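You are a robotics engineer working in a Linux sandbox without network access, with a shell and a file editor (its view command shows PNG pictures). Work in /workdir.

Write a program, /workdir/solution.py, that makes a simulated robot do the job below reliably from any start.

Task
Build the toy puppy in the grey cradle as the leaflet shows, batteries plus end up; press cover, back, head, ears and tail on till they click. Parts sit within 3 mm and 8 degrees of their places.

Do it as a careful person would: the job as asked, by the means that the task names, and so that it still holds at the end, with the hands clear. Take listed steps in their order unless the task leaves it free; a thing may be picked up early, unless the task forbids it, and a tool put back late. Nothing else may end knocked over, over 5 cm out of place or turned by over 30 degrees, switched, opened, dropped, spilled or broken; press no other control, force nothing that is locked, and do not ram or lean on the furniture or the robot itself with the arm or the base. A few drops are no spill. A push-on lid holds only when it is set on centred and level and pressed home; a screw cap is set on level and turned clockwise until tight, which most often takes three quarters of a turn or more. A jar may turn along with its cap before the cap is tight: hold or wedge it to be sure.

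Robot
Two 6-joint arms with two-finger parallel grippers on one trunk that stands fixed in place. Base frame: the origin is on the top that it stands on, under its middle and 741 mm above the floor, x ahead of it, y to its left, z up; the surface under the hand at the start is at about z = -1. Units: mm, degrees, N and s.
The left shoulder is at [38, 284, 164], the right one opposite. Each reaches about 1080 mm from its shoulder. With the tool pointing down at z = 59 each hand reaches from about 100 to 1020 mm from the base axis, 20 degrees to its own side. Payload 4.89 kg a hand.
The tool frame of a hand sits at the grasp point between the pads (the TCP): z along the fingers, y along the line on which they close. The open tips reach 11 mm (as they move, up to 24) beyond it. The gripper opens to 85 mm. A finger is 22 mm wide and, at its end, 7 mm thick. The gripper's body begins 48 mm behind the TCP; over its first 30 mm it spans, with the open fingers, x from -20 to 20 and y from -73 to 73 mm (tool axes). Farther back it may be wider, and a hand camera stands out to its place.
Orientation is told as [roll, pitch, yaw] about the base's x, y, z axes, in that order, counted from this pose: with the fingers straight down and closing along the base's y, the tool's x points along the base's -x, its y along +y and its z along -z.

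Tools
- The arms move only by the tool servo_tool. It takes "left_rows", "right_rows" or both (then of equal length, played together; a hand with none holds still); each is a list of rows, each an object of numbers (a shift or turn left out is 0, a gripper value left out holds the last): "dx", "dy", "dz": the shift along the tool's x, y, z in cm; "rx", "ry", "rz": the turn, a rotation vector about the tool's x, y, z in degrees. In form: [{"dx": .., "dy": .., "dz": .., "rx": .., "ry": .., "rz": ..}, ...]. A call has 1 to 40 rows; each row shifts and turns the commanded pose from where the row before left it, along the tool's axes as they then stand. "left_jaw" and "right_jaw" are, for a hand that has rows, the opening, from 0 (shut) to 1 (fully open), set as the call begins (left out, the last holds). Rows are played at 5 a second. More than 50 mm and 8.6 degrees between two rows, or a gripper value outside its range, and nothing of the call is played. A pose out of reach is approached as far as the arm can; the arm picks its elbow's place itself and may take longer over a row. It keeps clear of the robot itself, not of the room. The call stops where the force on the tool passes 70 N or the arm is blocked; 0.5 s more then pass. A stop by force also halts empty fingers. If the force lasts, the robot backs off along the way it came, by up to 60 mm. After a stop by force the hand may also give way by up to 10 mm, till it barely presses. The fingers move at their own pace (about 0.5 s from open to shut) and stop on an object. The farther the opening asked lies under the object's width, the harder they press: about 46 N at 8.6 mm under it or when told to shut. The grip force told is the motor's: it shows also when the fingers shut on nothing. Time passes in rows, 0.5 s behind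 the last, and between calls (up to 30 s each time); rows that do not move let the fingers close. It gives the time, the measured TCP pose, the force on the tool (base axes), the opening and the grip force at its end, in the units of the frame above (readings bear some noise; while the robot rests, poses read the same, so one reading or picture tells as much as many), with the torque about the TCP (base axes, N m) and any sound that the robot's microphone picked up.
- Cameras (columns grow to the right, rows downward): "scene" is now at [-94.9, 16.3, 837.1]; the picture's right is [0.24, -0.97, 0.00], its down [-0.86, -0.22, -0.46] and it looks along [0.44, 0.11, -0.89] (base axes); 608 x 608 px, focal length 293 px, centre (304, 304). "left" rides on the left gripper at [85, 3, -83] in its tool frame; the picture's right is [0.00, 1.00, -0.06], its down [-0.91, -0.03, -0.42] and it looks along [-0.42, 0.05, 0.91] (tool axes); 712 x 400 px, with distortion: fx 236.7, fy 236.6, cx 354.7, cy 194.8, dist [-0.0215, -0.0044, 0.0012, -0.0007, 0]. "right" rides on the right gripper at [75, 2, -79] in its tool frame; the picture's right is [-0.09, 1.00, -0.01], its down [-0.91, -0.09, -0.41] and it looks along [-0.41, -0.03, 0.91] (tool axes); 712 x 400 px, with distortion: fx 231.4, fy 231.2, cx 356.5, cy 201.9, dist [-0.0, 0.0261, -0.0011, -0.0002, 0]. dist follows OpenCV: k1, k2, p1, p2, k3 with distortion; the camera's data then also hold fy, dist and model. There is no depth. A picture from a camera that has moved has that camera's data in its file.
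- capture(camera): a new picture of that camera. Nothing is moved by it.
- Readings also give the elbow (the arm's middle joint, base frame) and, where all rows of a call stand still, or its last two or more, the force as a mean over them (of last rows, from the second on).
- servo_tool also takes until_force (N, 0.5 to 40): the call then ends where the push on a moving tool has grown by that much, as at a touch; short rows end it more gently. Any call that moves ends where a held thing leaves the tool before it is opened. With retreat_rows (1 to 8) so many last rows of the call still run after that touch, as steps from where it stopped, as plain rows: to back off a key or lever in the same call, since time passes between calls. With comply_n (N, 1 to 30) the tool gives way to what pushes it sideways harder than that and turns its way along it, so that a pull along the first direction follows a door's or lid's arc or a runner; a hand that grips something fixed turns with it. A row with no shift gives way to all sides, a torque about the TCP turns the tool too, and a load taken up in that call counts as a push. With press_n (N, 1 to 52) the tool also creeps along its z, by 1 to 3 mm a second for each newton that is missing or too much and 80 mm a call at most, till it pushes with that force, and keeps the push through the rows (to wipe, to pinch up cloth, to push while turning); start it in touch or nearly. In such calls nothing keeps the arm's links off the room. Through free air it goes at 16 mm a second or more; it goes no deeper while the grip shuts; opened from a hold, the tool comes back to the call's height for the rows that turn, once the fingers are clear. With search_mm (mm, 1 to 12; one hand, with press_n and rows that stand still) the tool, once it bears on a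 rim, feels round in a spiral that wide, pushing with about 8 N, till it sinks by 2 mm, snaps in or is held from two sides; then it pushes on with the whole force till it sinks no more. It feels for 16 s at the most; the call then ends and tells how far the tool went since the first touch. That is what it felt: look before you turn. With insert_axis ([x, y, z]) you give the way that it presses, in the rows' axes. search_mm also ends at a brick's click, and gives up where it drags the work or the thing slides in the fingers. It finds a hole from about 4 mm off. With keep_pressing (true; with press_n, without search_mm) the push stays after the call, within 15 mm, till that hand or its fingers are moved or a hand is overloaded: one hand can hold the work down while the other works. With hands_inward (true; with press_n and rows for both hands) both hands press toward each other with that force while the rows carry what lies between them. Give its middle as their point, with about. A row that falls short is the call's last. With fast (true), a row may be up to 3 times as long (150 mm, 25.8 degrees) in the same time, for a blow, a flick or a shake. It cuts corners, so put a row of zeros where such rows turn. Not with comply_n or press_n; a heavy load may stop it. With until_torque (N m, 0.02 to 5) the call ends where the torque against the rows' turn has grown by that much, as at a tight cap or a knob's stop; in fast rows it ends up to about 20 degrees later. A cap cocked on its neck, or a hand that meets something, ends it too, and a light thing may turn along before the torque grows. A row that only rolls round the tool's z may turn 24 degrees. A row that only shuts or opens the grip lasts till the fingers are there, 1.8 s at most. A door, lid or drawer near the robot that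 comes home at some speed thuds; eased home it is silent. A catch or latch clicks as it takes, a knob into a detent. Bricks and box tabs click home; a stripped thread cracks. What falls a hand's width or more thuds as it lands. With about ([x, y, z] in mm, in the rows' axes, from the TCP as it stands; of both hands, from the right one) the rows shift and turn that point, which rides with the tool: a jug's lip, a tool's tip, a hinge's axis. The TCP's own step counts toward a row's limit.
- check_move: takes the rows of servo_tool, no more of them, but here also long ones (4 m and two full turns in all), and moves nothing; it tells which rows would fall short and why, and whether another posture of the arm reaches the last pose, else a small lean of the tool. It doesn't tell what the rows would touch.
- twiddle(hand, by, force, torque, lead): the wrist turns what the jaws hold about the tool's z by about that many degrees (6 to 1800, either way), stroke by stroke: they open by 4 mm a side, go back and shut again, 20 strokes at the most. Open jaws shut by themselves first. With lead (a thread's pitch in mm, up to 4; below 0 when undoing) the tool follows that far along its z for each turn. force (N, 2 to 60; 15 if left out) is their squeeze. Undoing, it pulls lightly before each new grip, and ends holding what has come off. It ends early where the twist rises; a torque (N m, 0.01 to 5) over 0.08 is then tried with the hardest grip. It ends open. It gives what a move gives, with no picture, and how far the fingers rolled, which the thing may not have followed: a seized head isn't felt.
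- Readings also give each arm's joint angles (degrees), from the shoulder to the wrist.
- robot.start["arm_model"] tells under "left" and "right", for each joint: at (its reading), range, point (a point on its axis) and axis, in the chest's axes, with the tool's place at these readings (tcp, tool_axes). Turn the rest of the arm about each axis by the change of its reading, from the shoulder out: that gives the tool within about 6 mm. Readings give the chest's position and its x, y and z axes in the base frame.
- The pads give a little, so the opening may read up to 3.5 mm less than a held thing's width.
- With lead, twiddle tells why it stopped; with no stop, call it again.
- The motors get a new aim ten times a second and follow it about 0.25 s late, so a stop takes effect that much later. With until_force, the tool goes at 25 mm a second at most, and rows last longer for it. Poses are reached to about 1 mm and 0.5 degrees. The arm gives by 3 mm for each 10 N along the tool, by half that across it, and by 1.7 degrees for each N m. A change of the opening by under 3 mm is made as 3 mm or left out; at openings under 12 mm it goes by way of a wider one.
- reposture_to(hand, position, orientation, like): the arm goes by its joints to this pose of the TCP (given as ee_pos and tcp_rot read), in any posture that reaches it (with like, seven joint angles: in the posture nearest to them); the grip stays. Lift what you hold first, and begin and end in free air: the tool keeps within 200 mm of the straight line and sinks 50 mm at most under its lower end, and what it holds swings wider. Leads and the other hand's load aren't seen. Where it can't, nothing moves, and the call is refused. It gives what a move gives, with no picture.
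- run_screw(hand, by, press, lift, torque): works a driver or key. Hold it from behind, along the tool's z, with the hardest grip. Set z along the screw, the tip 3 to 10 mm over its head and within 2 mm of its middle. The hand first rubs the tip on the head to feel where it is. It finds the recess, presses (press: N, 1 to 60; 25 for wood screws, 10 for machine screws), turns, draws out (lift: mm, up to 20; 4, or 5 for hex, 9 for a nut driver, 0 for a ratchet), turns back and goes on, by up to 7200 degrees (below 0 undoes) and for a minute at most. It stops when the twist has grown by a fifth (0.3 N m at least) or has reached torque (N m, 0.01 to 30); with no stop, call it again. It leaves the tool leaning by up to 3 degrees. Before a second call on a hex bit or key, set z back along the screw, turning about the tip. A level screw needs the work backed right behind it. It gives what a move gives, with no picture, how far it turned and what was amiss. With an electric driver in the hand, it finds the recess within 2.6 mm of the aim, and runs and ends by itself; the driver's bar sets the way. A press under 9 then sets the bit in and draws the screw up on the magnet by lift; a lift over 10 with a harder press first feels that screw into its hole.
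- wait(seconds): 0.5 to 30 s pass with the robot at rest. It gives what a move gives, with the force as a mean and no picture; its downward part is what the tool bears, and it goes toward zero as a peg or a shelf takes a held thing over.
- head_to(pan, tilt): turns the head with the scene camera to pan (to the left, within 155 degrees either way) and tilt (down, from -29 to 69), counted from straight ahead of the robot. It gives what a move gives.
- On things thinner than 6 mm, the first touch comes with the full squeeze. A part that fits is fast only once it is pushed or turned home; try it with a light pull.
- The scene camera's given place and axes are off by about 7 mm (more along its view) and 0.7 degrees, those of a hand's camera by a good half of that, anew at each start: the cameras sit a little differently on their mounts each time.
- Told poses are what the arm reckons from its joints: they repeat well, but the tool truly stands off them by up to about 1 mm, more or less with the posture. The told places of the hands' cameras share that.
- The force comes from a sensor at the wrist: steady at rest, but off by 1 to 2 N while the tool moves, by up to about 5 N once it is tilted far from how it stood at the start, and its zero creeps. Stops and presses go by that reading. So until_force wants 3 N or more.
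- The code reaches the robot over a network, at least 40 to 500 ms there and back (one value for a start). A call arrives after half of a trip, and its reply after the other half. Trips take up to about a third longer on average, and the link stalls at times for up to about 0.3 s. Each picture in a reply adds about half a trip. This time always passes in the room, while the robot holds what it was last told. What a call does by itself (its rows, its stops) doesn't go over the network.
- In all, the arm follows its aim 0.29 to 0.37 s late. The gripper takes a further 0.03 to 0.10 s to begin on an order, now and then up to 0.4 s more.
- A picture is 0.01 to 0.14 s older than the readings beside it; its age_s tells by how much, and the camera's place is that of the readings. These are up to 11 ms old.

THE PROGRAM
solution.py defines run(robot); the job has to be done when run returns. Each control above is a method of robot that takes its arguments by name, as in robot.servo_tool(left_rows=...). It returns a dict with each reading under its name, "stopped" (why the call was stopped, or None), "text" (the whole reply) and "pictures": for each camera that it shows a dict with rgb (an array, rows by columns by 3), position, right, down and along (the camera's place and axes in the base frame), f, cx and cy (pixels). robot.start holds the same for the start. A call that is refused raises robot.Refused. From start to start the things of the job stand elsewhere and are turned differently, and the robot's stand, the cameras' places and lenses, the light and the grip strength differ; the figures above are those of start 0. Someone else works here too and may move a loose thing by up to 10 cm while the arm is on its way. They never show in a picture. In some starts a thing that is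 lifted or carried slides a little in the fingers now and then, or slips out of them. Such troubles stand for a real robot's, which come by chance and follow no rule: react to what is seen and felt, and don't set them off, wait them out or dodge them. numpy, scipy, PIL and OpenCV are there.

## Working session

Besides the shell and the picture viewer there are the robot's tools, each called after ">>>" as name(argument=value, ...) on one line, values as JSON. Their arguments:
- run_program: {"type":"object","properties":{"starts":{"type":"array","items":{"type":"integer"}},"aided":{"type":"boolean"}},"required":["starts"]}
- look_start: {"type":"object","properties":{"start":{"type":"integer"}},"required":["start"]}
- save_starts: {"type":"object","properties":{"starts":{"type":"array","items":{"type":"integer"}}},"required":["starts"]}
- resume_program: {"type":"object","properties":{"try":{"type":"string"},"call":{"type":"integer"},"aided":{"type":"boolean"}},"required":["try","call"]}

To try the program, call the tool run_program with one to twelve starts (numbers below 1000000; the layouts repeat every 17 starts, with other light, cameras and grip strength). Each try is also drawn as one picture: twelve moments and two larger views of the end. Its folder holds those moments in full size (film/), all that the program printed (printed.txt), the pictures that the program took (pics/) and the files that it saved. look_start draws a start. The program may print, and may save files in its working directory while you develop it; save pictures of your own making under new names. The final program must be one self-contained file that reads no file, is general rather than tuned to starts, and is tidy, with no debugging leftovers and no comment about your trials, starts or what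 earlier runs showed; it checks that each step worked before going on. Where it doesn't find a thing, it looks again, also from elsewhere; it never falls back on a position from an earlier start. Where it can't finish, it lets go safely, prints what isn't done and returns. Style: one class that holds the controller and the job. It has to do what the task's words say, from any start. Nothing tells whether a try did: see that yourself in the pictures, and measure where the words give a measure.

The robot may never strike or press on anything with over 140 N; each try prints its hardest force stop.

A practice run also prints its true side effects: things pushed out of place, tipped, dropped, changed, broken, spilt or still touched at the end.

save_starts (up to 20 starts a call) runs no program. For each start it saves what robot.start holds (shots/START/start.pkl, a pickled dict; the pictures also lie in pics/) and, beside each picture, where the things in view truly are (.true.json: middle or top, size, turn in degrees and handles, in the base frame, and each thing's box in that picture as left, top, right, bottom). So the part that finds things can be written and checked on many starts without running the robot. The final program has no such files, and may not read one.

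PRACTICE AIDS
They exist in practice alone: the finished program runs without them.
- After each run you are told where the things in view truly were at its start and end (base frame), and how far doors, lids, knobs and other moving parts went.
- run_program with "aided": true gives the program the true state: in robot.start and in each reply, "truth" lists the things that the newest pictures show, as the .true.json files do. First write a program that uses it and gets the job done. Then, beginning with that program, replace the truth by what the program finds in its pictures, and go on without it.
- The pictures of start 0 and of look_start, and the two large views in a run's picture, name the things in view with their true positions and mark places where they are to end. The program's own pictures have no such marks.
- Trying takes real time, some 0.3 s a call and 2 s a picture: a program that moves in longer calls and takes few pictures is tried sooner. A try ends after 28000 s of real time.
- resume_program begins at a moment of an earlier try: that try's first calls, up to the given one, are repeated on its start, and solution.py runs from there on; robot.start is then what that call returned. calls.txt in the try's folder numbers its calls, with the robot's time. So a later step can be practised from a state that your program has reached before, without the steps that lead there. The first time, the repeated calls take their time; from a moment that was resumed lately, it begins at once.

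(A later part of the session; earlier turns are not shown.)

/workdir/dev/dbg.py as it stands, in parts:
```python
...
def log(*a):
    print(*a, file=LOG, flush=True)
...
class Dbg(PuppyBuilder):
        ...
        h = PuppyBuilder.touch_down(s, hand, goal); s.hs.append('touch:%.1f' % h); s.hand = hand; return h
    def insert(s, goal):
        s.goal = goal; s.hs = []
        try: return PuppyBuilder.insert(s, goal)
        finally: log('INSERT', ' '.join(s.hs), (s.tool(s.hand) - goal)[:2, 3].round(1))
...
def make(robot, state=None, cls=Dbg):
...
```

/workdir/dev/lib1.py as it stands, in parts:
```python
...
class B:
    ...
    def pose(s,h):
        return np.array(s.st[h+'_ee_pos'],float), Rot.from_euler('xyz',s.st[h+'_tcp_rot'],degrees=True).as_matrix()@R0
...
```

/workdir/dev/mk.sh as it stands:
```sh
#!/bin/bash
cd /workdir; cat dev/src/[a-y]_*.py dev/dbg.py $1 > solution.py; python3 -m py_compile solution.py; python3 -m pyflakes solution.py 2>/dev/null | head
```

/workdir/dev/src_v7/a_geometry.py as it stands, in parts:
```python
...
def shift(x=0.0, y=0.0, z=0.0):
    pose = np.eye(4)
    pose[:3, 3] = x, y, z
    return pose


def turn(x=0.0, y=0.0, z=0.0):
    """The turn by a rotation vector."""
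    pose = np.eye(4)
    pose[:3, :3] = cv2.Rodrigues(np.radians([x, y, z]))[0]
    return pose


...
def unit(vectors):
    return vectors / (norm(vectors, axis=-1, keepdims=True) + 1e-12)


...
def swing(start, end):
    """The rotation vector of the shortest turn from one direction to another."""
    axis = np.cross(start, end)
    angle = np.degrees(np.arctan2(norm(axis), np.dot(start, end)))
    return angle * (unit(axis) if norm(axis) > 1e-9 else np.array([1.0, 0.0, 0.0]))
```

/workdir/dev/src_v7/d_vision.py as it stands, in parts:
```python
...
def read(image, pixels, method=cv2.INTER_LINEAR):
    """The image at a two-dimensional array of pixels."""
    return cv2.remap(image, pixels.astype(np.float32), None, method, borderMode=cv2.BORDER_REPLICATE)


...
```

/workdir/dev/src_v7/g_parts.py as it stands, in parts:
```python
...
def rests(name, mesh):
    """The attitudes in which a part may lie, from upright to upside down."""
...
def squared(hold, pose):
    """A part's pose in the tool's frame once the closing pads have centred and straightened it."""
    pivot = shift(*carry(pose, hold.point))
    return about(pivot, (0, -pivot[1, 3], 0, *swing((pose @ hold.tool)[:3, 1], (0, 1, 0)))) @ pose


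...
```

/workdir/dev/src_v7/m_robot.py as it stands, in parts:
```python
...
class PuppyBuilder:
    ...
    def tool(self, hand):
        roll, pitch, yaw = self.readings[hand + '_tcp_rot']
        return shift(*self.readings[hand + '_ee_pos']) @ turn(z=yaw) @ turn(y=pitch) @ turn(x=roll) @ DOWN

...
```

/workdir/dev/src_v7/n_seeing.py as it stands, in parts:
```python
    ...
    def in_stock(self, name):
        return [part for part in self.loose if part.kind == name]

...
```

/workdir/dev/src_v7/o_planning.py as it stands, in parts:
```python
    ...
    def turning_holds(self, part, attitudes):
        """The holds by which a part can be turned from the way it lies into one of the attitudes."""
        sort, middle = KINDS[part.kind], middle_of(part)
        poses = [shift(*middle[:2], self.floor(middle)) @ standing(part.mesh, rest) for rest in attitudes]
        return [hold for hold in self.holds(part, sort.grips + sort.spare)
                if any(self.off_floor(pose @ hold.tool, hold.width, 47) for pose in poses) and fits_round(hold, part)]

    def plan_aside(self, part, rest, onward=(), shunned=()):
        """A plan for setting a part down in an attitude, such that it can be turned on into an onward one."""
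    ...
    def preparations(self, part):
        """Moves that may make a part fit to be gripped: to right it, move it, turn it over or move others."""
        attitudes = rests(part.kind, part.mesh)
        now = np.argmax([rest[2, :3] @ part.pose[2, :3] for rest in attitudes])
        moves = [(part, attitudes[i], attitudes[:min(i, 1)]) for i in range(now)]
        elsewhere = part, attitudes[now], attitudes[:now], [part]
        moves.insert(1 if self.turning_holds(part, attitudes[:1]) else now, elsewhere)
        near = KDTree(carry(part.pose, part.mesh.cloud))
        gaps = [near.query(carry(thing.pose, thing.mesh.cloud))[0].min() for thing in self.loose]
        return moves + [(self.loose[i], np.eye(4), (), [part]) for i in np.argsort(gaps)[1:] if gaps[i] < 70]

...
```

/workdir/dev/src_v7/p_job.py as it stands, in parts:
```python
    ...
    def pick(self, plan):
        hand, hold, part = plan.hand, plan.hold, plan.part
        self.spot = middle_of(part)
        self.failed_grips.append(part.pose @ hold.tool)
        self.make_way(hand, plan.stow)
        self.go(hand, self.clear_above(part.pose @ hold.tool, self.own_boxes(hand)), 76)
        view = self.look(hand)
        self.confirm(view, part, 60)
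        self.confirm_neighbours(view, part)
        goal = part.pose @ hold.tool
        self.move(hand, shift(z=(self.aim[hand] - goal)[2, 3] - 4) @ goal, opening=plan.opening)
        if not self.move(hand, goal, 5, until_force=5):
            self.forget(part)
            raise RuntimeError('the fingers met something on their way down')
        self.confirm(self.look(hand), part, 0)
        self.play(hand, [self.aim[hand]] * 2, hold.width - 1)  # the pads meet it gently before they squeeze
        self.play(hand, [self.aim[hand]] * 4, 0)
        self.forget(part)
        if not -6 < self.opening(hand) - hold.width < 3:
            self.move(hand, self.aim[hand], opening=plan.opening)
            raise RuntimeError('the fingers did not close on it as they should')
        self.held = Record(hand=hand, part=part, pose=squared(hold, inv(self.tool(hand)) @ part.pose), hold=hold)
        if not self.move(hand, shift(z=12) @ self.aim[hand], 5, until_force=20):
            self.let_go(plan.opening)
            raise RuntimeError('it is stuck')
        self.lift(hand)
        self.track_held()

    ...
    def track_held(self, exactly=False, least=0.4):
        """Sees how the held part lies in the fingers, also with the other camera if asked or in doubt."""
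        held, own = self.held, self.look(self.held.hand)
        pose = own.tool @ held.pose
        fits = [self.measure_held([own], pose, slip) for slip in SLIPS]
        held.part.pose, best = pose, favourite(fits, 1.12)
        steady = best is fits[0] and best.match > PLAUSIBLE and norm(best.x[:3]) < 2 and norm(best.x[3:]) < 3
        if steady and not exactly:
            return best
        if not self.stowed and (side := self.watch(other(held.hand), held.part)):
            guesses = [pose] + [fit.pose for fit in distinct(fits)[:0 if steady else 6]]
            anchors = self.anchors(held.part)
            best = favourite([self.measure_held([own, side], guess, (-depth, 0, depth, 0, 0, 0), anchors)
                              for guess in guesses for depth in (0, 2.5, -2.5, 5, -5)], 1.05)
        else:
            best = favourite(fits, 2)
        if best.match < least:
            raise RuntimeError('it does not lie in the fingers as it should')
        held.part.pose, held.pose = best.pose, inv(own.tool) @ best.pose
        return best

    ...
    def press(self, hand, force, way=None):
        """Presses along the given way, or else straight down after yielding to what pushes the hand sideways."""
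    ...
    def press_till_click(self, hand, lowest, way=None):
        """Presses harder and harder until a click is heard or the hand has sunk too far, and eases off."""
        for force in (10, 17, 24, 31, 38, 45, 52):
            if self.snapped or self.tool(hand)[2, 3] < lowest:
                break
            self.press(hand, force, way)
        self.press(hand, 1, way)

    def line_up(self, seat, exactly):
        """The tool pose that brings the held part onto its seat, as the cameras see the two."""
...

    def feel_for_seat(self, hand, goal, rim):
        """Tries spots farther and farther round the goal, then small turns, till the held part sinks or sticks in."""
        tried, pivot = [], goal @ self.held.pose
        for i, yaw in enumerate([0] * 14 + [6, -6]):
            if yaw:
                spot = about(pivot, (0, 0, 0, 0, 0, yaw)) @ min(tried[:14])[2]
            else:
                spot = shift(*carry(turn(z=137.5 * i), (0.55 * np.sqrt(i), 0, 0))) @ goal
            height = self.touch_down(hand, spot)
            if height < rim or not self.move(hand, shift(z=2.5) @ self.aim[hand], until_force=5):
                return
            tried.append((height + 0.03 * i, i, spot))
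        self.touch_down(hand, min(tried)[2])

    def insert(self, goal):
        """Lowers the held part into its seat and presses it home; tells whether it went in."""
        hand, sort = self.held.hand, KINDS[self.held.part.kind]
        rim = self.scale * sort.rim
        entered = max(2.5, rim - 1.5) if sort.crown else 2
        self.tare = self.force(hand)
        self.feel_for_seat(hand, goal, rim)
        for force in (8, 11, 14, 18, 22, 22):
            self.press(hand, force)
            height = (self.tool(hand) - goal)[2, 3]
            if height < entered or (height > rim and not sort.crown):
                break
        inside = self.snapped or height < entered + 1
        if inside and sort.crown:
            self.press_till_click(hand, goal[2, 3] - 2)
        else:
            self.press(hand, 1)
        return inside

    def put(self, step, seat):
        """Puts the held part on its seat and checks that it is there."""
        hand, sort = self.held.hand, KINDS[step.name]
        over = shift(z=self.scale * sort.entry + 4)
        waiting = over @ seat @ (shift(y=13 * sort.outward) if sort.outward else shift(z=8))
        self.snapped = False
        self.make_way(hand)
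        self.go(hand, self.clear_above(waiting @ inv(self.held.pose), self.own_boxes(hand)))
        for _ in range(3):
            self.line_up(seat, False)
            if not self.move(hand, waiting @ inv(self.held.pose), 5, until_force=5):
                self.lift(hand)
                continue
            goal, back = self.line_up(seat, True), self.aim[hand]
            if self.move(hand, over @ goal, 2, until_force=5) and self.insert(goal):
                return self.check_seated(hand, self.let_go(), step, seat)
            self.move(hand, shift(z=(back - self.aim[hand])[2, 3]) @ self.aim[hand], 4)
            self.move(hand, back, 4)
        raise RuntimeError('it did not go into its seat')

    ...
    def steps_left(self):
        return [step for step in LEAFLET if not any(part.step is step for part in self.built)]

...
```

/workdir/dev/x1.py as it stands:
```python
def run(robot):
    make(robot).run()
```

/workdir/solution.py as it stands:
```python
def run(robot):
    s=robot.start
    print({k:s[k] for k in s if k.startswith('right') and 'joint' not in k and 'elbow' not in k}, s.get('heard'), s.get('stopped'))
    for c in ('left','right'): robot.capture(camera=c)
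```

```bash
cd /workdir && python3 - <<'P'
import re
f='dev/src/p_job.py'; s=open(f).read()
def rep(a,b):
    global s
    assert s.count(a)==1,a
    s=s.replace(a,b)
rep("""        self.held = Record(hand=hand, part=part, pose=squared(hold, inv(self.tool(hand)) @ part.pose), hold=hold)
""","""        self.held = Record(hand=hand, part=part, pose=squared(hold, inv(self.tool(hand)) @ part.pose), hold=hold,
                           shaken=False, stuck_at=np.inf)
""")
rep("""        if steady and not exactly:
            return best
        if not self.stowed""","""        held.shaken |= not steady
        if steady and not exactly:
            return best
        if not self.stowed""")
rep("""                              for guess in guesses for depth in (0, 2.5, -2.5, 5, -5)], 1.05)
""","""                              for guess in guesses for depth in (0, 2.5, -2.5, 5, -5)], 1.05 if held.shaken else 1.3)
""")
rep("""    def feel_for_seat(self, hand, goal, rim):
""","""    def feel_for_seat(self, hand, goal, rim, spots):
""")
rep("enumerate([0] * 14 + [6, -6])","enumerate([0] * spots + [6, -6])")
rep("min(tried[:14])[2]","min(tried[:spots])[2]")
rep("""    def insert(self, goal):
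""","""    def insert(self, goal, spots):
""")
rep("""        self.feel_for_seat(hand, goal, rim)
""","""        self.feel_for_seat(hand, goal, min(rim, self.held.stuck_at - goal[2, 3] - 1.5), spots)
""")
rep("""            self.press_till_click(hand, goal[2, 3] - 2)
        else:
            self.press(hand, 1)
        return inside
""","""            self.press_till_click(hand, goal[2, 3] - 2)
            inside = self.snapped or (self.tool(hand) - goal)[2, 3] < 1.5
        else:
            self.press(hand, 1)
        self.held.shaken, self.held.stuck_at = True, self.tool(hand)[2, 3]
        return inside
""")
rep("""        for _ in range(3):
            self.line_up(seat, False)""","""        for spots in (14, 24, 36):
            self.line_up(seat, False)""")
rep("and self.insert(goal):","and self.insert(goal, spots):")
open(f,'w').write(s)
f='dev/dbg.py'; s=open(f).read()
rep("def insert(s, goal):","def insert(s, goal, *a):"); rep("PuppyBuilder.insert(s, goal)","PuppyBuilder.insert(s, goal, *a)")
open(f,'w').write(s)
P
grep -n "STATE" runs/056_start3039/log.txt; cat dev/x2.py dev/x7.py | head -60
```

```text
58:STATE work belly 42
97:STATE work gearbox 68
136:STATE work battery 94
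254:STATE work battery 192
294:STATE work cover 218
339:STATE work left leg 247
379:STATE work left leg 273
425:STATE work right leg 303
467:STATE work right leg 329
506:STATE work back 355
547:STATE work tail 385
590:STATE work collar 414
628:STATE work head 440
669:STATE work ear 471
710:STATE work ear 501
class X(Dbg):
    def go(s, hand, goal, opening=None):
        if not s.held: return Dbg.go(s,hand,goal,opening)
        path=s.route(hand,goal)
        for i in range(0,len(path),3):
            s.play(hand,path[i:i+3]); v=s.look(hand); t=[t for t in v.truth if 'belly' in t['name']]
            log('NOTE',i,pt(s.tool(hand)),s.force(hand),'gap %.0f'%s.load_gap(hand,s.tool(hand)),[(q['tilt']) for q in t],s.readings[hand+'_joint angles'][0])
        raise LookupError('done')
    def clear_hands(s): pass
def run(robot):
    make(robot,'/workdir/runs/017_start16/state_42.pk',X).run()
def run(robot):
    print(robot.start['text'][:1300])
```

```bash
cd /workdir && cat > dev/x8.py <<'P'
class X(Dbg):
    def track_held(s, exactly=False, **k):
        r = Dbg.track_held(s, exactly, **k); h = s.held
        if exactly and not hasattr(h, 'inj') and KINDS[h.part.kind].crown:
            h.inj = True; d = h.pose[:3, 3] - s.mount[h.hand][:3, 3]; d[1] = 0
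            h.pose = shift(*unit(d) * 4.2) @ h.pose; log('NOTE injected', unit(d) * 4.2)
        return r
def run(robot):
    make(robot,'/workdir/runs/056_start3039/state_94.pk',X).run()
P
bash dev/mk.sh dev/x8.py
```

```text
(no output)
```

>>> resume_program(try="056_start3039", call=94)

```text
start 3039: the program ran to its end; ended at 1939 s after 679 calls; force stops 0; side effects: none; picture: runs/064_start3039/film.png
truly, at the start (base frame, mm): belly shell middle [224.0, 330.0, 21.0], turned 89.0 degrees; tested gearbox middle [298.0, 278.0, 40.0], turned -10.0 degrees; green battery middle [369.0, -148.0, 25.0], turned 179.0 degrees; green battery middle [368.0, -192.0, 25.0], turned -143.0 degrees; left leg middle [282.0, -171.0, 39.0], turned 87.0 degrees; left leg middle [194.0, -281.0, 39.0], turned 46.0 degrees; right leg middle [185.0, -192.0, 39.0], turned 98.0 degrees; right leg middle [286.0, -263.0, 39.0], turned 37.0 degrees; red collar middle [384.0, -366.0, 5.0], turned 156.0 degrees; battery cover middle [371.0, -252.0, 10.0], turned -168.0 degrees; back shell middle [409.0, 315.0, 43.0], turned 87.0 degrees; puppy head middle [326.0, 380.0, 26.0], turned -15.0 degrees; brown ear middle [246.0, -338.0, 15.0], turned 34.0 degrees; puppy tail middle [316.0, -353.0, 24.0], turned 134.0 degrees; puppy leaflet middle [642.0, -73.0, 118.0], turned -98.0 degrees
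truly, at the end (base frame, mm): belly shell middle [334.0, 17.0, 66.0], turned -91.0 degrees; left leg middle [300.0, 75.0, 43.0], turned -93.0 degrees; left leg middle [298.0, -32.0, 43.0], turned -91.0 degrees; right leg middle [369.0, -33.0, 43.0], turned -90.0 degrees; right leg middle [371.0, 74.0, 43.0], turned -91.0 degrees; red collar middle [384.0, -366.0, 5.0], turned 156.0 degrees; back shell middle [334.0, 17.0, 119.0], turned -91.0 degrees; puppy head middle [326.0, 380.0, 26.0], turned -15.0 degrees; brown ear middle [203.0, -330.0, 15.0], turned -107.0 degrees; brown ear middle [246.0, -338.0, 15.0], turned 34.0 degrees; puppy tail middle [371.0, -300.0, 8.0], turned -171.0 degrees; body tray middle [310.0, 325.0, 2.0], turned -93.0 degrees
tail: it does not sit on its seat; trying again
tail: the place to set it down was not reached; trying again
tail: it does not sit on its seat; trying again
Stopped: the tail could not be fitted
Not done: tail not fitted, collar not fitted, head not fitted, ear not fitted, ear not fitted
```

```bash
cd /workdir && grep "^PLAN\|^INSERT\|^LINE\|^NOTE\|^TROUBLE\|^INSPECT\|^TRACK" runs/064_start3039/log.txt | grep -v " leg" | sed -E 's/(touch:\S+ )(touch:\S+ )+(touch:\S+ touch:\S+ )/\1.. \3/' | cut -c1-220
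```

```text
PLAN #94 t255 cpu1 battery [ 368.5 -191.7    0. ] [0. 0. 0.] right cost 0.2 [ 0.   0.  62.4] lean [0. 0.] yaw 0.0  w 14.6 open 32.6
LINE [1.66, 1.2, 1.69, 1.03, 1.39] [ 0.9 -0.  -0.4] [ 0.   0.3 -0. ]
INSERT touch:0.5 8(8):0.5 1(2):0.5 [0.8 0.1]
INSPECT battery True [0.5 0.2 0.6] [-0.6  0.2  0. ] [1.93, 1.78, 1.54] 
PLAN #120 t310 cpu7 battery [ 369.  -147.1   -0. ] [0. 0. 0.] right cost 0.9 [-4.   0.  62.4] lean [0. 0.] yaw 0.0  w 14.6 open 32.6
LINE [1.82, 1.55, 1.69, 0.97, 1.14] [0.4 0.1 0.3] [-0.1  0.1 -0. ]
INSERT touch:34.6 touch:34.7 touch:-0.2 8(7):-0.4 1(1):-0.3 [ 0.4 -0.4]
INSPECT battery True [ 0.3  0.1 -0.1] [0.2 1.4 0. ] [1.93, 1.7, 1.08] 
PLAN #150 t374 cpu12 cover [ 371.3 -252.    -0.1] [ 0.  0. 12.] right cost 1.1 [ 0.   0.  30.7] lean [0. 0.] yaw 0.0  w 41.1 open 59.1
LINE [1.23, 1.17, 1.23, 0.64, 0.87] [ 0.2 -0.1 -0.1] [0.1 1.9 0.5]
NOTE injected [-2.45  0.    3.41]
INSERT touch:10.9 8(4):-2.1 1(2):-1.7 [0.3 0.3]
INSPECT cover True [0.2 0.2 1.1] [-0.6  0.7  1.3] [1.56, 1.53, 1.45] 
LINE [2.05, 2.02, 1.99, 1.68, 1.77] [0.  0.2 0.8] [-0.3  0.4 -0.7]
INSERT touch:-0.2 8(7):-0.2 1(2):-0.2 [0.5 0.2]
LINE [2.18, 2.09, 2.08, 1.84, 1.81] [-0.1  0.3  0.3] [ 0.4 -0.  -0.5]
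INSERT touch:0.5 8(7):0.5 1(2):0.4 [-0.  -0.7]
LINE [2.37, 2.27, 2.39, 1.99, 2.15] [0.3 0.1 0. ] [ 0.3  0.3 -0.6]
INSERT touch:-0.0 8(7):-0.0 1(2):-0.0 [ 0.1 -0.2]
LINE [2.29, 2.18, 2.35, 1.86, 2.15] [ 0.3  0.1 -0.3] [ 0.3  0.3 -0.2]
INSERT touch:0.5 8(7):0.5 1(2):0.5 [0.2 0.2]
PLAN #292 t746 cpu51 back [408.1 315.1  -0.2] [ -0.   -0.  -93.2] left cost 0.1 [ 0.  0. 44.] lean [0. 0.] yaw 0.0  w 59.6 open 77.6
LINE [2.07, 2.06, 2.1, 1.99, 1.28] [-0.2  0.2  0.1] [ 0.1 -0.6  0.1]
NOTE injected [-2.32  0.    3.5 ]
INSERT touch:-2.1 8(6):-2.5 1(1):-2.1 [0.3 1. ]
INSPECT back True [-0.1  0.5  1. ] [ 0.1 -0.6  0.3] [2.08, 2.08, 2.06] 
PLAN #328 t848 cpu62 tail [ 318.2 -354.6   -0.1] [  0.    0.  -47.8] right cost 2.4 [ 4.   0.  30.3] lean [0. 0.] yaw 0.0  w 18.9 open 36.9
LINE [1.67, 1.47, 1.4, 1.22, 0.9] [-0.1  0.1  0.5] [ 0.  -0.3  0.1]
NOTE injected [-2.4   0.    3.45]
INSERT touch:4.1 8(8):4.0 10(10):4.0 17(17):3.9 24(23):2.4 31(28):-2.4 1(4):-2.5 [-1.  -1.5]
INSPECT tail False [ 0.8 -0.5  9. ] [ 0.8 -1.   0.1] [0.17, 0.19, 0.23] 
TROUBLE #358 RuntimeError('it does not sit on its seat')
PLAN #368 t939 cpu74 tail [ 360.2 -171.6   10.4] [-71.3 -70.8  62.4] right cost 4.7 [  3.7 -20.7   7.9] lean [92.3 16.3] yaw 100.0  w 18.0 open 36.0
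PLAN #393 t1000 cpu82 tail [ 356.2 -298.7    9.7] [-86.9  43.3 -45.6] right cost 5.0 [  3.7 -20.7   7.9] lean [92.2 16.2] yaw -80.0  w 18.0 open 36.0
PLAN #419 t1062 cpu96 tail [ 474.1 -432.2    5.8] [-71.  -73.5  63.6] right cost 5.0 [  3.7 -20.7   7.4] lean [93.5 16.5] yaw -80.0  w 18.0 open 36.0
PLAN #444 t1123 cpu103 tail [ 487.3 -412.4    5.5] [ -18.1 -113.5  102.2] right cost 12.2 [  3.3 -18.9  28.7] lean [40.8  7.2] yaw 100.0  w 18.0 open 36.0
TRACK tail first 1.30 best 1.99  stereo 1.67 1.77 [-0.2 -0.9  1.3] [-8.2  1.4  1.8]
TROUBLE #457 RuntimeError('the place to set it down was not reached')
PLAN #474 t1228 cpu133 tail [ 341.5 -270.6   10.1] [-86.6  45.6 -47.4] right cost 17.8 [  3.4 -19.   28.4] lean [41.4  7.3] yaw 100.0  w 18.0 open 36.0
TRACK tail first 1.38 best 1.52  stereo 1.60 1.60 [-0.2 -0.9 -0.5] [-0.2 -0.2  5.5]
PLAN #502 t1298 cpu143 tail [ 357.9 -252.    -0.1] [  0.    0.  129.7] right cost 1.8 [ 0.   0.  30.3] lean [0. 0.] yaw 0.0  w 18.9 open 36.9
LINE [1.58, 1.43, 1.39, 1.36, 1.07] [0.3 0.3 0.6] [ 0.1 -0.4 -0.4]
NOTE injected [-2.46  0.    3.4 ]
INSERT touch:4.1 8(7):4.0 10(9):4.0 17(16):4.0 24(22):1.6 31(28):-3.5 1(5):-3.5 [-1.1 -1.3]
INSPECT tail False [1.9 0.4 4.6] [ 1.3 -2.9  0. ] [0.27, 0.35, 0.33] 
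TROUBLE #531 RuntimeError('it does not sit on its seat')
PLAN #541 t1386 cpu158 tail [ 353.6 -207.6   12.3] [-89.5  74.1  70. ] right cost 1.9 [-20.4   0.    3.8] lean [  -0. -105.] yaw 180.0  w 18.9 open 36.9
PLAN #566 t1448 cpu169 tail [ 394.6 -299.2   11.2] [ 141.1   -5.7 -109.4] right cost 3.1 [-20.4   0.    4. ] lean [  -0.  -104.5] yaw 180.0  w 18.9 open 36.9
PLAN #591 t1506 cpu180 tail [ 334.6 -193.9   11.1] [ 140.1   -5.7 -108.8] right cost 3.5 [-20.4   0.    4. ] lean [  -0.  -104.4] yaw 180.0  w 18.9 open 36.9
PLAN #616 t1562 cpu190 tail [ 394.7 -298.7   11.5] [ 141.6   -1.7 -109.8] right cost 2.2 [-20.4   0.    4. ] lean [  -0.  -104.4] yaw 180.0  w 18.9 open 36.9
TRACK tail first 1.71 best 1.78  stereo 1.51 1.68 [ 0.8 -0.   2. ] [ 0.1  3.  -0.7]
TRACK tail first 1.78 best 1.81  stereo 1.89 1.94 [-0.  -0.1 -1.8] [ 0.  -2.4  0.3]
PLAN #647 t1648 cpu207 tail [ 334.8 -194.2   11.7] [ 140.2   -3.6 -108.7] right cost 2.9 [-20.4   0.    4. ] lean [  -0.  -104.4] yaw 180.0  w 18.9 open 36.9
PLAN #672 t1704 cpu218 tail [ 394.4 -299.3   11.4] [ 141.    -4.9 -109.9] right cost 2.8 [-20.4   0.    4.1] lean [  -0.  -104.2] yaw 180.0  w 18.9 open 36.9
PLAN #697 t1761 cpu228 tail [ 335.3 -195.6   11.1] [-141.3   -1.   110. ] right cost 2.5 [-20.4   0.    4.1] lean [  -0.  -104.2] yaw 180.0  w 18.9 open 36.9
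PLAN #722 t1816 cpu238 tail [ 396.9 -300.2   11.9] [-142.4    1.3  110. ] right cost 1.7 [-20.4   0.    3.9] lean [  -0.  -104.7] yaw 180.0  w 18.9 open 36.9
PLAN #747 t1873 cpu249 tail [ 350.3 -195.1   11.6] [ 141.8    1.5 -110.2] right cost 1.9 [-20.4   0.    4. ] lean [  -0.  -104.3] yaw 180.0  w 18.9 open 36.9
```

```bash
cd /workdir && cat dev/off.py | head -40; sed -n 77,115p dev/src/g_parts.py; python3 - <<'P'
f='dev/src/p_job.py'; s=open(f).read()
def rep(a,b):
    global s
    assert s.count(a)==1,a
    s=s.replace(a,b)
rep("""        for force in (8, 11, 14, 18, 22, 22):
            self.press(hand, force)
            height = (self.tool(hand) - goal)[2, 3]
            if height < entered or (height > rim and not sort.crown):
                break
        inside = self.snapped or height < entered + 1
""","""        heights = []
        for force in (8, 11, 14, 18, 22, 22):
            self.press(hand, force)
            heights.append((self.tool(hand) - goal)[2, 3])
            if heights[-1] < entered or (heights[-1] > rim and not sort.crown):
                break
        inside = self.snapped or heights[-1] < entered + 1
""")
rep("""            inside = self.snapped or (self.tool(hand) - goal)[2, 3] < 1.5
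""","""            inside = self.snapped or heights[0] < 2  # under a harder push the fingers may have slid down the part
""")
open(f,'w').write(s)
f='dev/src/o_planning.py'; s=open(f).read()
rep("""        moves.insert(1 if self.turning_holds(part, attitudes[:1]) else now, elsewhere)
""","""        moves.insert(1 if self.turning_holds(part, attitudes[:1]) else now, elsewhere)
        if now:  # let go nearly upright, it drops onto its foot by itself
            moves.insert(1, (part, turn(*13 * unit(swing(part.pose[2, :3], (0, 0, 1))))))
""")
open(f,'w').write(s)
P
```

```text
import sys,glob,pickle,time,os
os.environ.setdefault('OMP_NUM_THREADS','1')
exec(compile(''.join(open(f).read() for f in sorted(glob.glob('/workdir/dev/src/[a-z]_*.py'))),'src','exec'))
np.set_printoptions(precision=2,suppress=True,linewidth=200)
def loadv(f):
    p=pickle.load(open(f,'rb')); h=p['cam']
    if p['rgb'].ndim<3: p['rgb']=cv2.imdecode(p['rgb'],1)
    v=Record(name=f.split('/')[-1][:-4],hand=h,rgb=p['rgb'],image=cv2.GaussianBlur(p['rgb'].astype(np.float32),(0,0),.6),focal=np.array([p['f'],p.get('fy',p['f'])]),centre=np.array([p['cx'],p['cy']]),distortion=np.array(p.get('dist',np.zeros(5))),truth=p.get('truth'),raw=p)
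    v.pose=camera_pose(p); v.tool=p['tools'][h]; v.mount=inv(v.tool)@v.pose; v.opening=p['jaws'][h]; v.gripper=make_mesh(gripper_solids(v.opening))
    v.tones=tones_of(v.image)
    if 'mount' in p: v.mount=p['mount']; v.pose=v.tool@v.mount
    return v
def tile(ims,c):
    h=max(i.shape[0] for i in ims); w=max(i.shape[1] for i in ims); ims=[cv2.copyMakeBorder(i,0,h-i.shape[0],0,w-i.shape[1],0) for i in ims]
    while len(ims)%c: ims.append(ims[0]*0)
    return np.vstack([np.hstack(ims[i:i+c]) for i in range(0,len(ims),c)])
def draw(v,things=(),pts=None,s=1.,gam=.8,crop=None,size=400):
    H,W=v.rgb.shape[:2]; c=np.array([W,H])/2; sz=np.array([int(W*s),int(H*s)]); k=-s
    if crop is not None:
        P=carry(inv(v.pose),crop[0]); c=project(v,P); k=-size/2/(crop[1]*v.focal[0]/P[2]); sz=np.array([size,size])
    im=cv2.warpAffine((255*(v.rgb[...,::-1]/255.)**gam).astype(np.uint8),np.c_[np.eye(2)*k,sz/2-k*c],tuple(map(int,sz)),flags=cv2.INTER_CUBIC)
    def dots(U,col):
        for p in (U-c)*k+sz/2: cv2.circle(im,(int(p[0]*16),int(p[1]*16)),9,col,-1,cv2.LINE_AA,4)
    for i,t in enumerate(things): dots(outline(v,t.mesh,inv(v.pose)@t.pose,[o for o in things if o is not t],2.).pixels,[(0,0,255),(0,255,0),(255,0,255),(255,255,0)][i%4])
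    if pts is not None: dots(project(v,carry(inv(v.pose),pts)),(0,255,255))
    cv2.putText(im,v.name,(3,12),0,.4,(0,255,255),1); return im

def rests(name, mesh):
    """The attitudes in which a part may lie, from upright to upside down."""
    sides = [turn(y=-90), turn(y=90), turn(x=90), turn(x=-90)][::{360: 1, 180: 2, ROUND: 4}[KINDS[name].period]]
    steps = np.linspace(-0.6, 0.6, 41)
    cone = unit(np.stack(np.meshgrid(steps, steps, [1.0]), -1).reshape(-1, 3))
    found = [np.eye(4)]
    for side in sides + ([] if name == 'collar' else [turn(y=180)]):
        settled = cone[(carry(side, mesh.cloud.mean(0) - mesh.bulk) @ cone.T).max(0).argmin()]
        if 0.87 < settled[2] < 0.99 and KINDS[name].period != ROUND:
            found.append(turn(*swing(settled, (0, 0, 1))) @ side)
        found.append(side)
    return found


def fits_round(hold, part):
    """Whether the slightly opened hand stays clear of the part that it is to hold."""
    return box_gap(hold.tool, hand_boxes(hold.width + 5, hold.width + 5), part.mesh.bulk) > 1.5


def squared(hold, pose):
    """A part's pose in the tool's frame once the closing pads have centred and straightened it."""
    pivot = shift(*carry(pose, hold.point))
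    return about(pivot, (0, -pivot[1, 3], 0, *swing((pose @ hold.tool)[:3, 1], (0, 1, 0)))) @ pose


def upright(pose):
    return pose[2, 2] > 0.85


def leeway(part, sideways, upward, tilt, yaw):
    """How far a fit may move a part in each of the six ways."""
    featureless = KINDS[part.kind].period == ROUND and upright(part.pose)
    return [sideways, sideways, upward, tilt, tilt, 0 if featureless else yaw]


def turns_of(name, mesh, rest):
    """The turns about the vertical at which to look for a part."""
    return np.arange(0, KINDS[name].period if upright(rest) else 360, np.clip(500 // mesh.half[0], 6, ROUND))
```

```bash
cd /workdir && cat > /tmp/pl.py <<'P'
import sys,os
os.chdir('/tmp')
exec(open('/workdir/dev/off.py').read()); exec(open('/workdir/dev/dbg.py').read())
sys.modules['solution']=sys.modules['__main__']
R=Record(start={},Refused=KeyError)
for f in sys.argv[1:]:
    b=make(R,'/workdir/runs/'+f); step=b.steps_left()[0]; part=b.in_stock(step.name)[0]
    print(f,part.kind,'up',part.pose[2,:3],'rests',[r[2,:3].round(2).tolist() for r in rests(part.kind,part.mesh)] if f==sys.argv[1] else '')
    for mv in b.preparations(part):
        t=time.time(); p=b.plan_aside(*mv)
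        print('    ',mv[0].kind,mv[1][2,:3],len(mv),p and ('cost %.1f'%p.cost,p.hold.point.round(1).tolist(),'lean %.0f %.0f'%tuple(np.degrees(np.arccos(-(x@p.hold.tool)[2,2])) for x in (part.pose,p.target))),'%.1fs'%(time.time()-t))
P
for n in 368 419 444 541 566; do python3 /tmp/pl.py 064_start3039/state_$n.pk > /tmp/pl_$n.txt 2>&1 & done; wait; cat /tmp/pl_{368,419,444,541,566}.txt | cut -c1-250
```

```text
064_start3039/state_368.pk tail up [ 0.06 -1.   -0.06] rests [[0.0, 0.0, 1.0], [1.0, 0.0, 0.0], [-1.0, 0.0, 0.0], [0.18, 0.98, -0.06], [0.0, 1.0, 0.0], [0.18, -0.98, -0.06], [0.0, -1.0, 0.0], [-0.0, 0.0, -1.0]]
     tail [0. 0. 1.] 3 None 0.5s
     tail [ 0.01 -0.22  0.97] 2 ('cost 13.7', [0.0, 0.0, 17.5], 'lean 45 36') 0.8s
     tail [ 0. -1.  0.] 4 ('cost 4.7', [0.0, 0.0, 9.2], 'lean 7 11') 3.1s
     tail [1. 0. 0.] 3 None 7.8s
     tail [-1.  0.  0.] 3 None 3.1s
     tail [ 0.18  0.98 -0.06] 3 None 1.5s
     tail [0. 1. 0.] 3 None 0.9s
     tail [ 0.18 -0.98 -0.06] 3 ('cost 4.7', [0.0, 0.0, 9.2], 'lean 7 0') 1.2s
064_start3039/state_419.pk tail up [ 0.06 -0.99 -0.09] rests [[0.0, 0.0, 1.0], [1.0, 0.0, 0.0], [-1.0, 0.0, 0.0], [0.18, 0.98, -0.06], [0.0, 1.0, 0.0], [0.18, -0.98, -0.06], [0.0, -1.0, 0.0], [-0.0, 0.0, -1.0]]
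     tail [0. 0. 1.] 3 None 0.4s
     tail [ 0.01 -0.22  0.97] 2 ('cost 53.0', [0.0, 0.0, 17.5], 'lean 38 44') 0.5s
     tail [1. 0. 0.] 3 None 6.8s
     tail [-1.  0.  0.] 3 None 3.5s
     tail [ 0.18  0.98 -0.06] 3 None 1.9s
     tail [0. 1. 0.] 3 None 1.9s
     tail [ 0.18 -0.98 -0.06] 3 ('cost 5.0', [0.0, 0.0, 9.2], 'lean 7 2') 2.3s
     tail [ 0. -1.  0.] 4 ('cost 5.0', [0.0, 0.0, 9.2], 'lean 7 11') 1.0s
     collar [0. 0. 1.] 4 ('cost 2.7', [0.0, 0.0, 7.2], 'lean 95 0') 1.4s
064_start3039/state_444.pk tail up [ 0.18 -0.98 -0.06] rests [[0.0, 0.0, 1.0], [1.0, 0.0, 0.0], [-1.0, 0.0, 0.0], [0.18, 0.98, -0.06], [0.0, 1.0, 0.0], [0.18, -0.98, -0.06], [0.0, -1.0, 0.0], [-0.0, 0.0, -1.0]]
     tail [0. 0. 1.] 3 ('cost 12.2', [0.0, 0.0, 17.5], 'lean 52 41') 0.5s
     tail [ 0.04 -0.22  0.97] 2 ('cost 9.1', [0.0, 0.0, 17.5], 'lean 25 55') 0.7s
     tail [ 0.18 -0.98 -0.06] 4 ('cost 3.0', [0.0, 0.0, 9.2], 'lean 0 0') 2.9s
     tail [1. 0. 0.] 3 None 6.9s
     tail [-1.  0.  0.] 3 None 3.1s
     tail [ 0.18  0.98 -0.06] 3 None 1.4s
     tail [0. 1. 0.] 3 None 1.7s
064_start3039/state_541.pk tail up [-0.97  0.02 -0.26] rests [[0.0, 0.0, 1.0], [1.0, 0.0, 0.0], [-1.0, 0.0, 0.0], [0.18, 0.98, -0.06], [0.0, 1.0, 0.0], [0.18, -0.98, -0.06], [0.0, -1.0, 0.0], [-0.0, 0.0, -1.0]]
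     tail [0. 0. 1.] 3 None 0.6s
     tail [-0.22  0.01  0.97] 2 None 0.7s
     tail [1. 0. 0.] 3 None 8.5s
     tail [-1.  0.  0.] 4 ('cost 1.9', [0.0, 0.0, 9.2], 'lean 1 15') 3.8s
064_start3039/state_566.pk tail up [-0.97  0.06 -0.25] rests [[0.0, 0.0, 1.0], [1.0, 0.0, 0.0], [-1.0, 0.0, 0.0], [0.18, 0.98, -0.06], [0.0, 1.0, 0.0], [0.18, -0.98, -0.06], [0.0, -1.0, 0.0], [-0.0, 0.0, -1.0]]
     tail [0. 0. 1.] 3 None 0.6s
     tail [-0.22  0.01  0.97] 2 ('cost 35.1', [0.0, 0.0, 17.5], 'lean 38 54') 0.8s
     tail [1. 0. 0.] 3 None 7.4s
     tail [-1.  0.  0.] 4 ('cost 3.1', [0.0, 0.0, 9.2], 'lean 3 14') 4.1s
     collar [0. 0. 1.] 4 ('cost 2.7', [0.0, 0.0, 7.2], 'lean 104 0') 3.9s
```

```bash
cd /workdir && head -2 runs/064_start3039/calls.txt; tail -1 runs/064_start3039/calls.txt; sed -i 's#056_start3039/state_94#064_start3039/state_566#' dev/x8.py; bash dev/mk.sh dev/x8.py
```

```text
1 1.0 s servo_tool
2 3.9 s servo_tool
773 1938.6 s servo_tool
```

>>> resume_program(try="064_start3039", call=566)

```text
start 3039: the program ran to its end; ended at 1988 s after 222 calls; force stops 0; side effects: none; picture: runs/065_start3039/film.png
truly, at the start (base frame, mm): belly shell middle [224.0, 330.0, 21.0], turned 89.0 degrees; tested gearbox middle [298.0, 278.0, 40.0], turned -10.0 degrees; green battery middle [369.0, -148.0, 25.0], turned 179.0 degrees; green battery middle [368.0, -192.0, 25.0], turned -143.0 degrees; left leg middle [282.0, -171.0, 39.0], turned 87.0 degrees; left leg middle [194.0, -281.0, 39.0], turned 46.0 degrees; right leg middle [185.0, -192.0, 39.0], turned 98.0 degrees; right leg middle [286.0, -263.0, 39.0], turned 37.0 degrees; red collar middle [384.0, -366.0, 5.0], turned 156.0 degrees; battery cover middle [371.0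, -252.0, 10.0], turned -168.0 degrees; back shell middle [409.0, 315.0, 43.0], turned 87.0 degrees; puppy head middle [326.0, 380.0, 26.0], turned -15.0 degrees; brown ear middle [246.0, -338.0, 15.0], turned 34.0 degrees; puppy tail middle [316.0, -353.0, 24.0], turned 134.0 degrees; puppy leaflet middle [642.0, -73.0, 118.0], turned -98.0 degrees
truly, at the end (base frame, mm): belly shell middle [335.0, 17.0, 66.0], turned -91.0 degrees; left leg middle [300.0, 75.0, 43.0], turned -92.0 degrees; left leg middle [299.0, -32.0, 44.0], turned -91.0 degrees; right leg middle [368.0, -33.0, 43.0], turned -91.0 degrees; right leg middle [371.0, 73.0, 43.0], turned -91.0 degrees; red collar middle [337.0, 73.0, 144.0], turned 64.0 degrees; back shell middle [335.0, 17.0, 119.0], turned -91.0 degrees; puppy head middle [337.0, 85.0, 176.0], turned -93.0 degrees; brown ear middle [350.0, 70.0, 211.0], turned -92.0 degrees; brown ear middle [323.0, 71.0, 211.0], turned -91.0 degrees; puppy tail middle [333.0, -48.0, 164.0], turned -94.0 degrees; body tray middle [310.0, 325.0, 2.0], turned -93.0 degrees
The puppy is built.
```

```bash
cd /workdir && grep "^PLAN\|^INSERT\|^LINE\|^NOTE\|^TROUBLE\|^INSPECT\|^TRACK\|^PRESS" runs/065_start3039/log.txt | grep -v " leg" | sed -E 's/(touch:\S+ )(touch:\S+ )+(touch:\S+ touch:\S+ )/\1.. \3/' | cut -c1-220
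```

```text
PLAN #566 t1448 cpu1 tail [ 394.6 -299.2   11.2] [ 141.1   -5.7 -109.4] left cost 35.1 [-22.1   0.   19.5] lean [ -0.  -66.5] yaw 180.0 stow w 18.0 open 36.0
TRACK tail first 1.24 best 1.35   [-1.4  0.  -0.9] [-0.1  6.5 -1.4]
PLAN #596 t1537 cpu17 tail [ 451.4 -149.3   -4.1] [  -0.    -0.  -135.8] right cost 2.0 [ 0.   0.  30.3] lean [0. 0.] yaw 0.0  w 18.9 open 36.9
LINE [1.6, 1.69, 1.3, 1.31, 1.01] [-0.1  0.1  1. ] [ 0.1 -0.1 -0.2]
NOTE injected [-2.45  0.    3.41]
INSERT touch:4.0 8(7):4.0 10(10):4.0 17(17):3.9 24(23):3.8 31(31):3.7 38(37):3.7 45(44):3.5 52(52):3.4 1(9):4.0 [-0.8 -1.4]
LINE [1.53, 1.54, 1.91, 1.1, 1.82] [ 2.3 -0.1 -3.3] [-0.1 -1.1 -1.7]
INSERT touch:0.9 8(7):0.5 10(10):0.5 17(16):0.2 24(23):-0.8* 1(4):0.6 [0.1 0.2]
INSPECT tail True [ 0.7  0.4 -0.7] [-0.7 -0.1 -0.5] [1.98, 1.84, 1.5] snap
PLAN #642 t1647 cpu25 collar [ 383.7 -365.8   -0.1] [0. 0. 0.] right cost 2.7 [ 0.   0.  27.7] lean [0. 0.] yaw 100.0  w 34.9 open 46.9
LINE [1.92, 1.8, 1.85, 1.65, 1.46] [ 0.3  0.1 -0.4] [-0.1 -1.4 -0. ]
INSERT touch:-0.1 8(7):-0.3 1(2):-0.2 [0.8 0.3]
INSPECT collar True [-0.3  1.4 -1.6] [-0.2  0.7 -0. ] [1.44, 1.22, 0.49] 
PLAN #668 t1706 cpu30 head [336.6 377.1   0.1] [  0.    0.  164.4] left cost 0.0 [ 0.   0.  33.5] lean [0. 0.] yaw 0.0  w 55.5 open 73.5
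LINE [1.95, 1.96, 1.88, 1.79, 1.76] [0.2 0.2 0.2] [-0.   0.2 -0.2]
NOTE injected [-2.44  0.    3.42]
INSERT touch:5.6 8(7):3.4 10(9):2.9 17(15):1.1 24(22):-0.2 31(28):-4.3* 1(4):-4.2 [-0.8  1.9]
INSPECT head True [ 0.1 -0.2 -0.6] [-0.1 -0.6 -0.4] [1.76, 1.68, 1.69] snap
PLAN #699 t1776 cpu36 ear [ 245.7 -336.7   -0.1] [  -0.    -0.  -144.7] right cost 10.3 [-4.7  0.  31.2] lean [  0. -12.] yaw 0.0  w 21.4 open 39.4
LINE [2.37, 2.39, 2.2, 2.04, 1.01] [-0.5  0.1  0.8] [ 0.2 -0.4 -0. ]
NOTE injected [-2.4   0.    3.45]
INSERT touch:3.3 8(8):3.2 11(11):3.1 10(10):3.4 17(17):3.2 24(23):2.5 31(29):-0.8 38(37):-3.0 1(6):-2.7 [-0.9 -2.4]
TRACK ear first 0.39 best 1.11  stereo 0.57 1.12 [ 2.7  0.2 -6. ] [  0.4 -46.1   1.5]
LINE [2.8] [-0.2 -0.1  0.3] [-0.1  0.  -0.4]
INSERT touch:7.5 .. touch:7.5 touch:1.6 8(8):1.4 10(10):1.3 17(17):1.0 24(24):-0.2* 1(5):0.2 [0.1 1. ]
INSPECT ear True [ 0.8  0.4 -1.4] [0.1 0.5 0.2] [2.29, 1.71, 1.53] snap
PLAN #753 t1901 cpu46 ear [ 203.  -328.7   -0.1] [ 0.   0.  72.4] right cost 8.6 [  0.  -10.   29.2] lean [45.  0.] yaw -90.0  w 13.4 open 31.4
LINE [2.37, 2.27, 2.28, 1.66, 1.69] [0.5 0.1 0.3] [-0.   1.4  0.4]
NOTE injected [-2.72  0.    3.2 ]
INSERT touch:-2.9 8(8):-3.4 1(2):-2.9 [-0.5  0.3]
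INSPECT ear True [ 0.4 -0.  -0.8] [ 0.6  1.1 -0.4] [2.98, 2.81, 2.17] 
PRESS_ON touch:21.6 10(9):20.9 17(15):19.8* 1(3):20.3
```

```bash
cd /workdir && bash dev/mk.sh dev/x1.py
```

```text
(no output)
```

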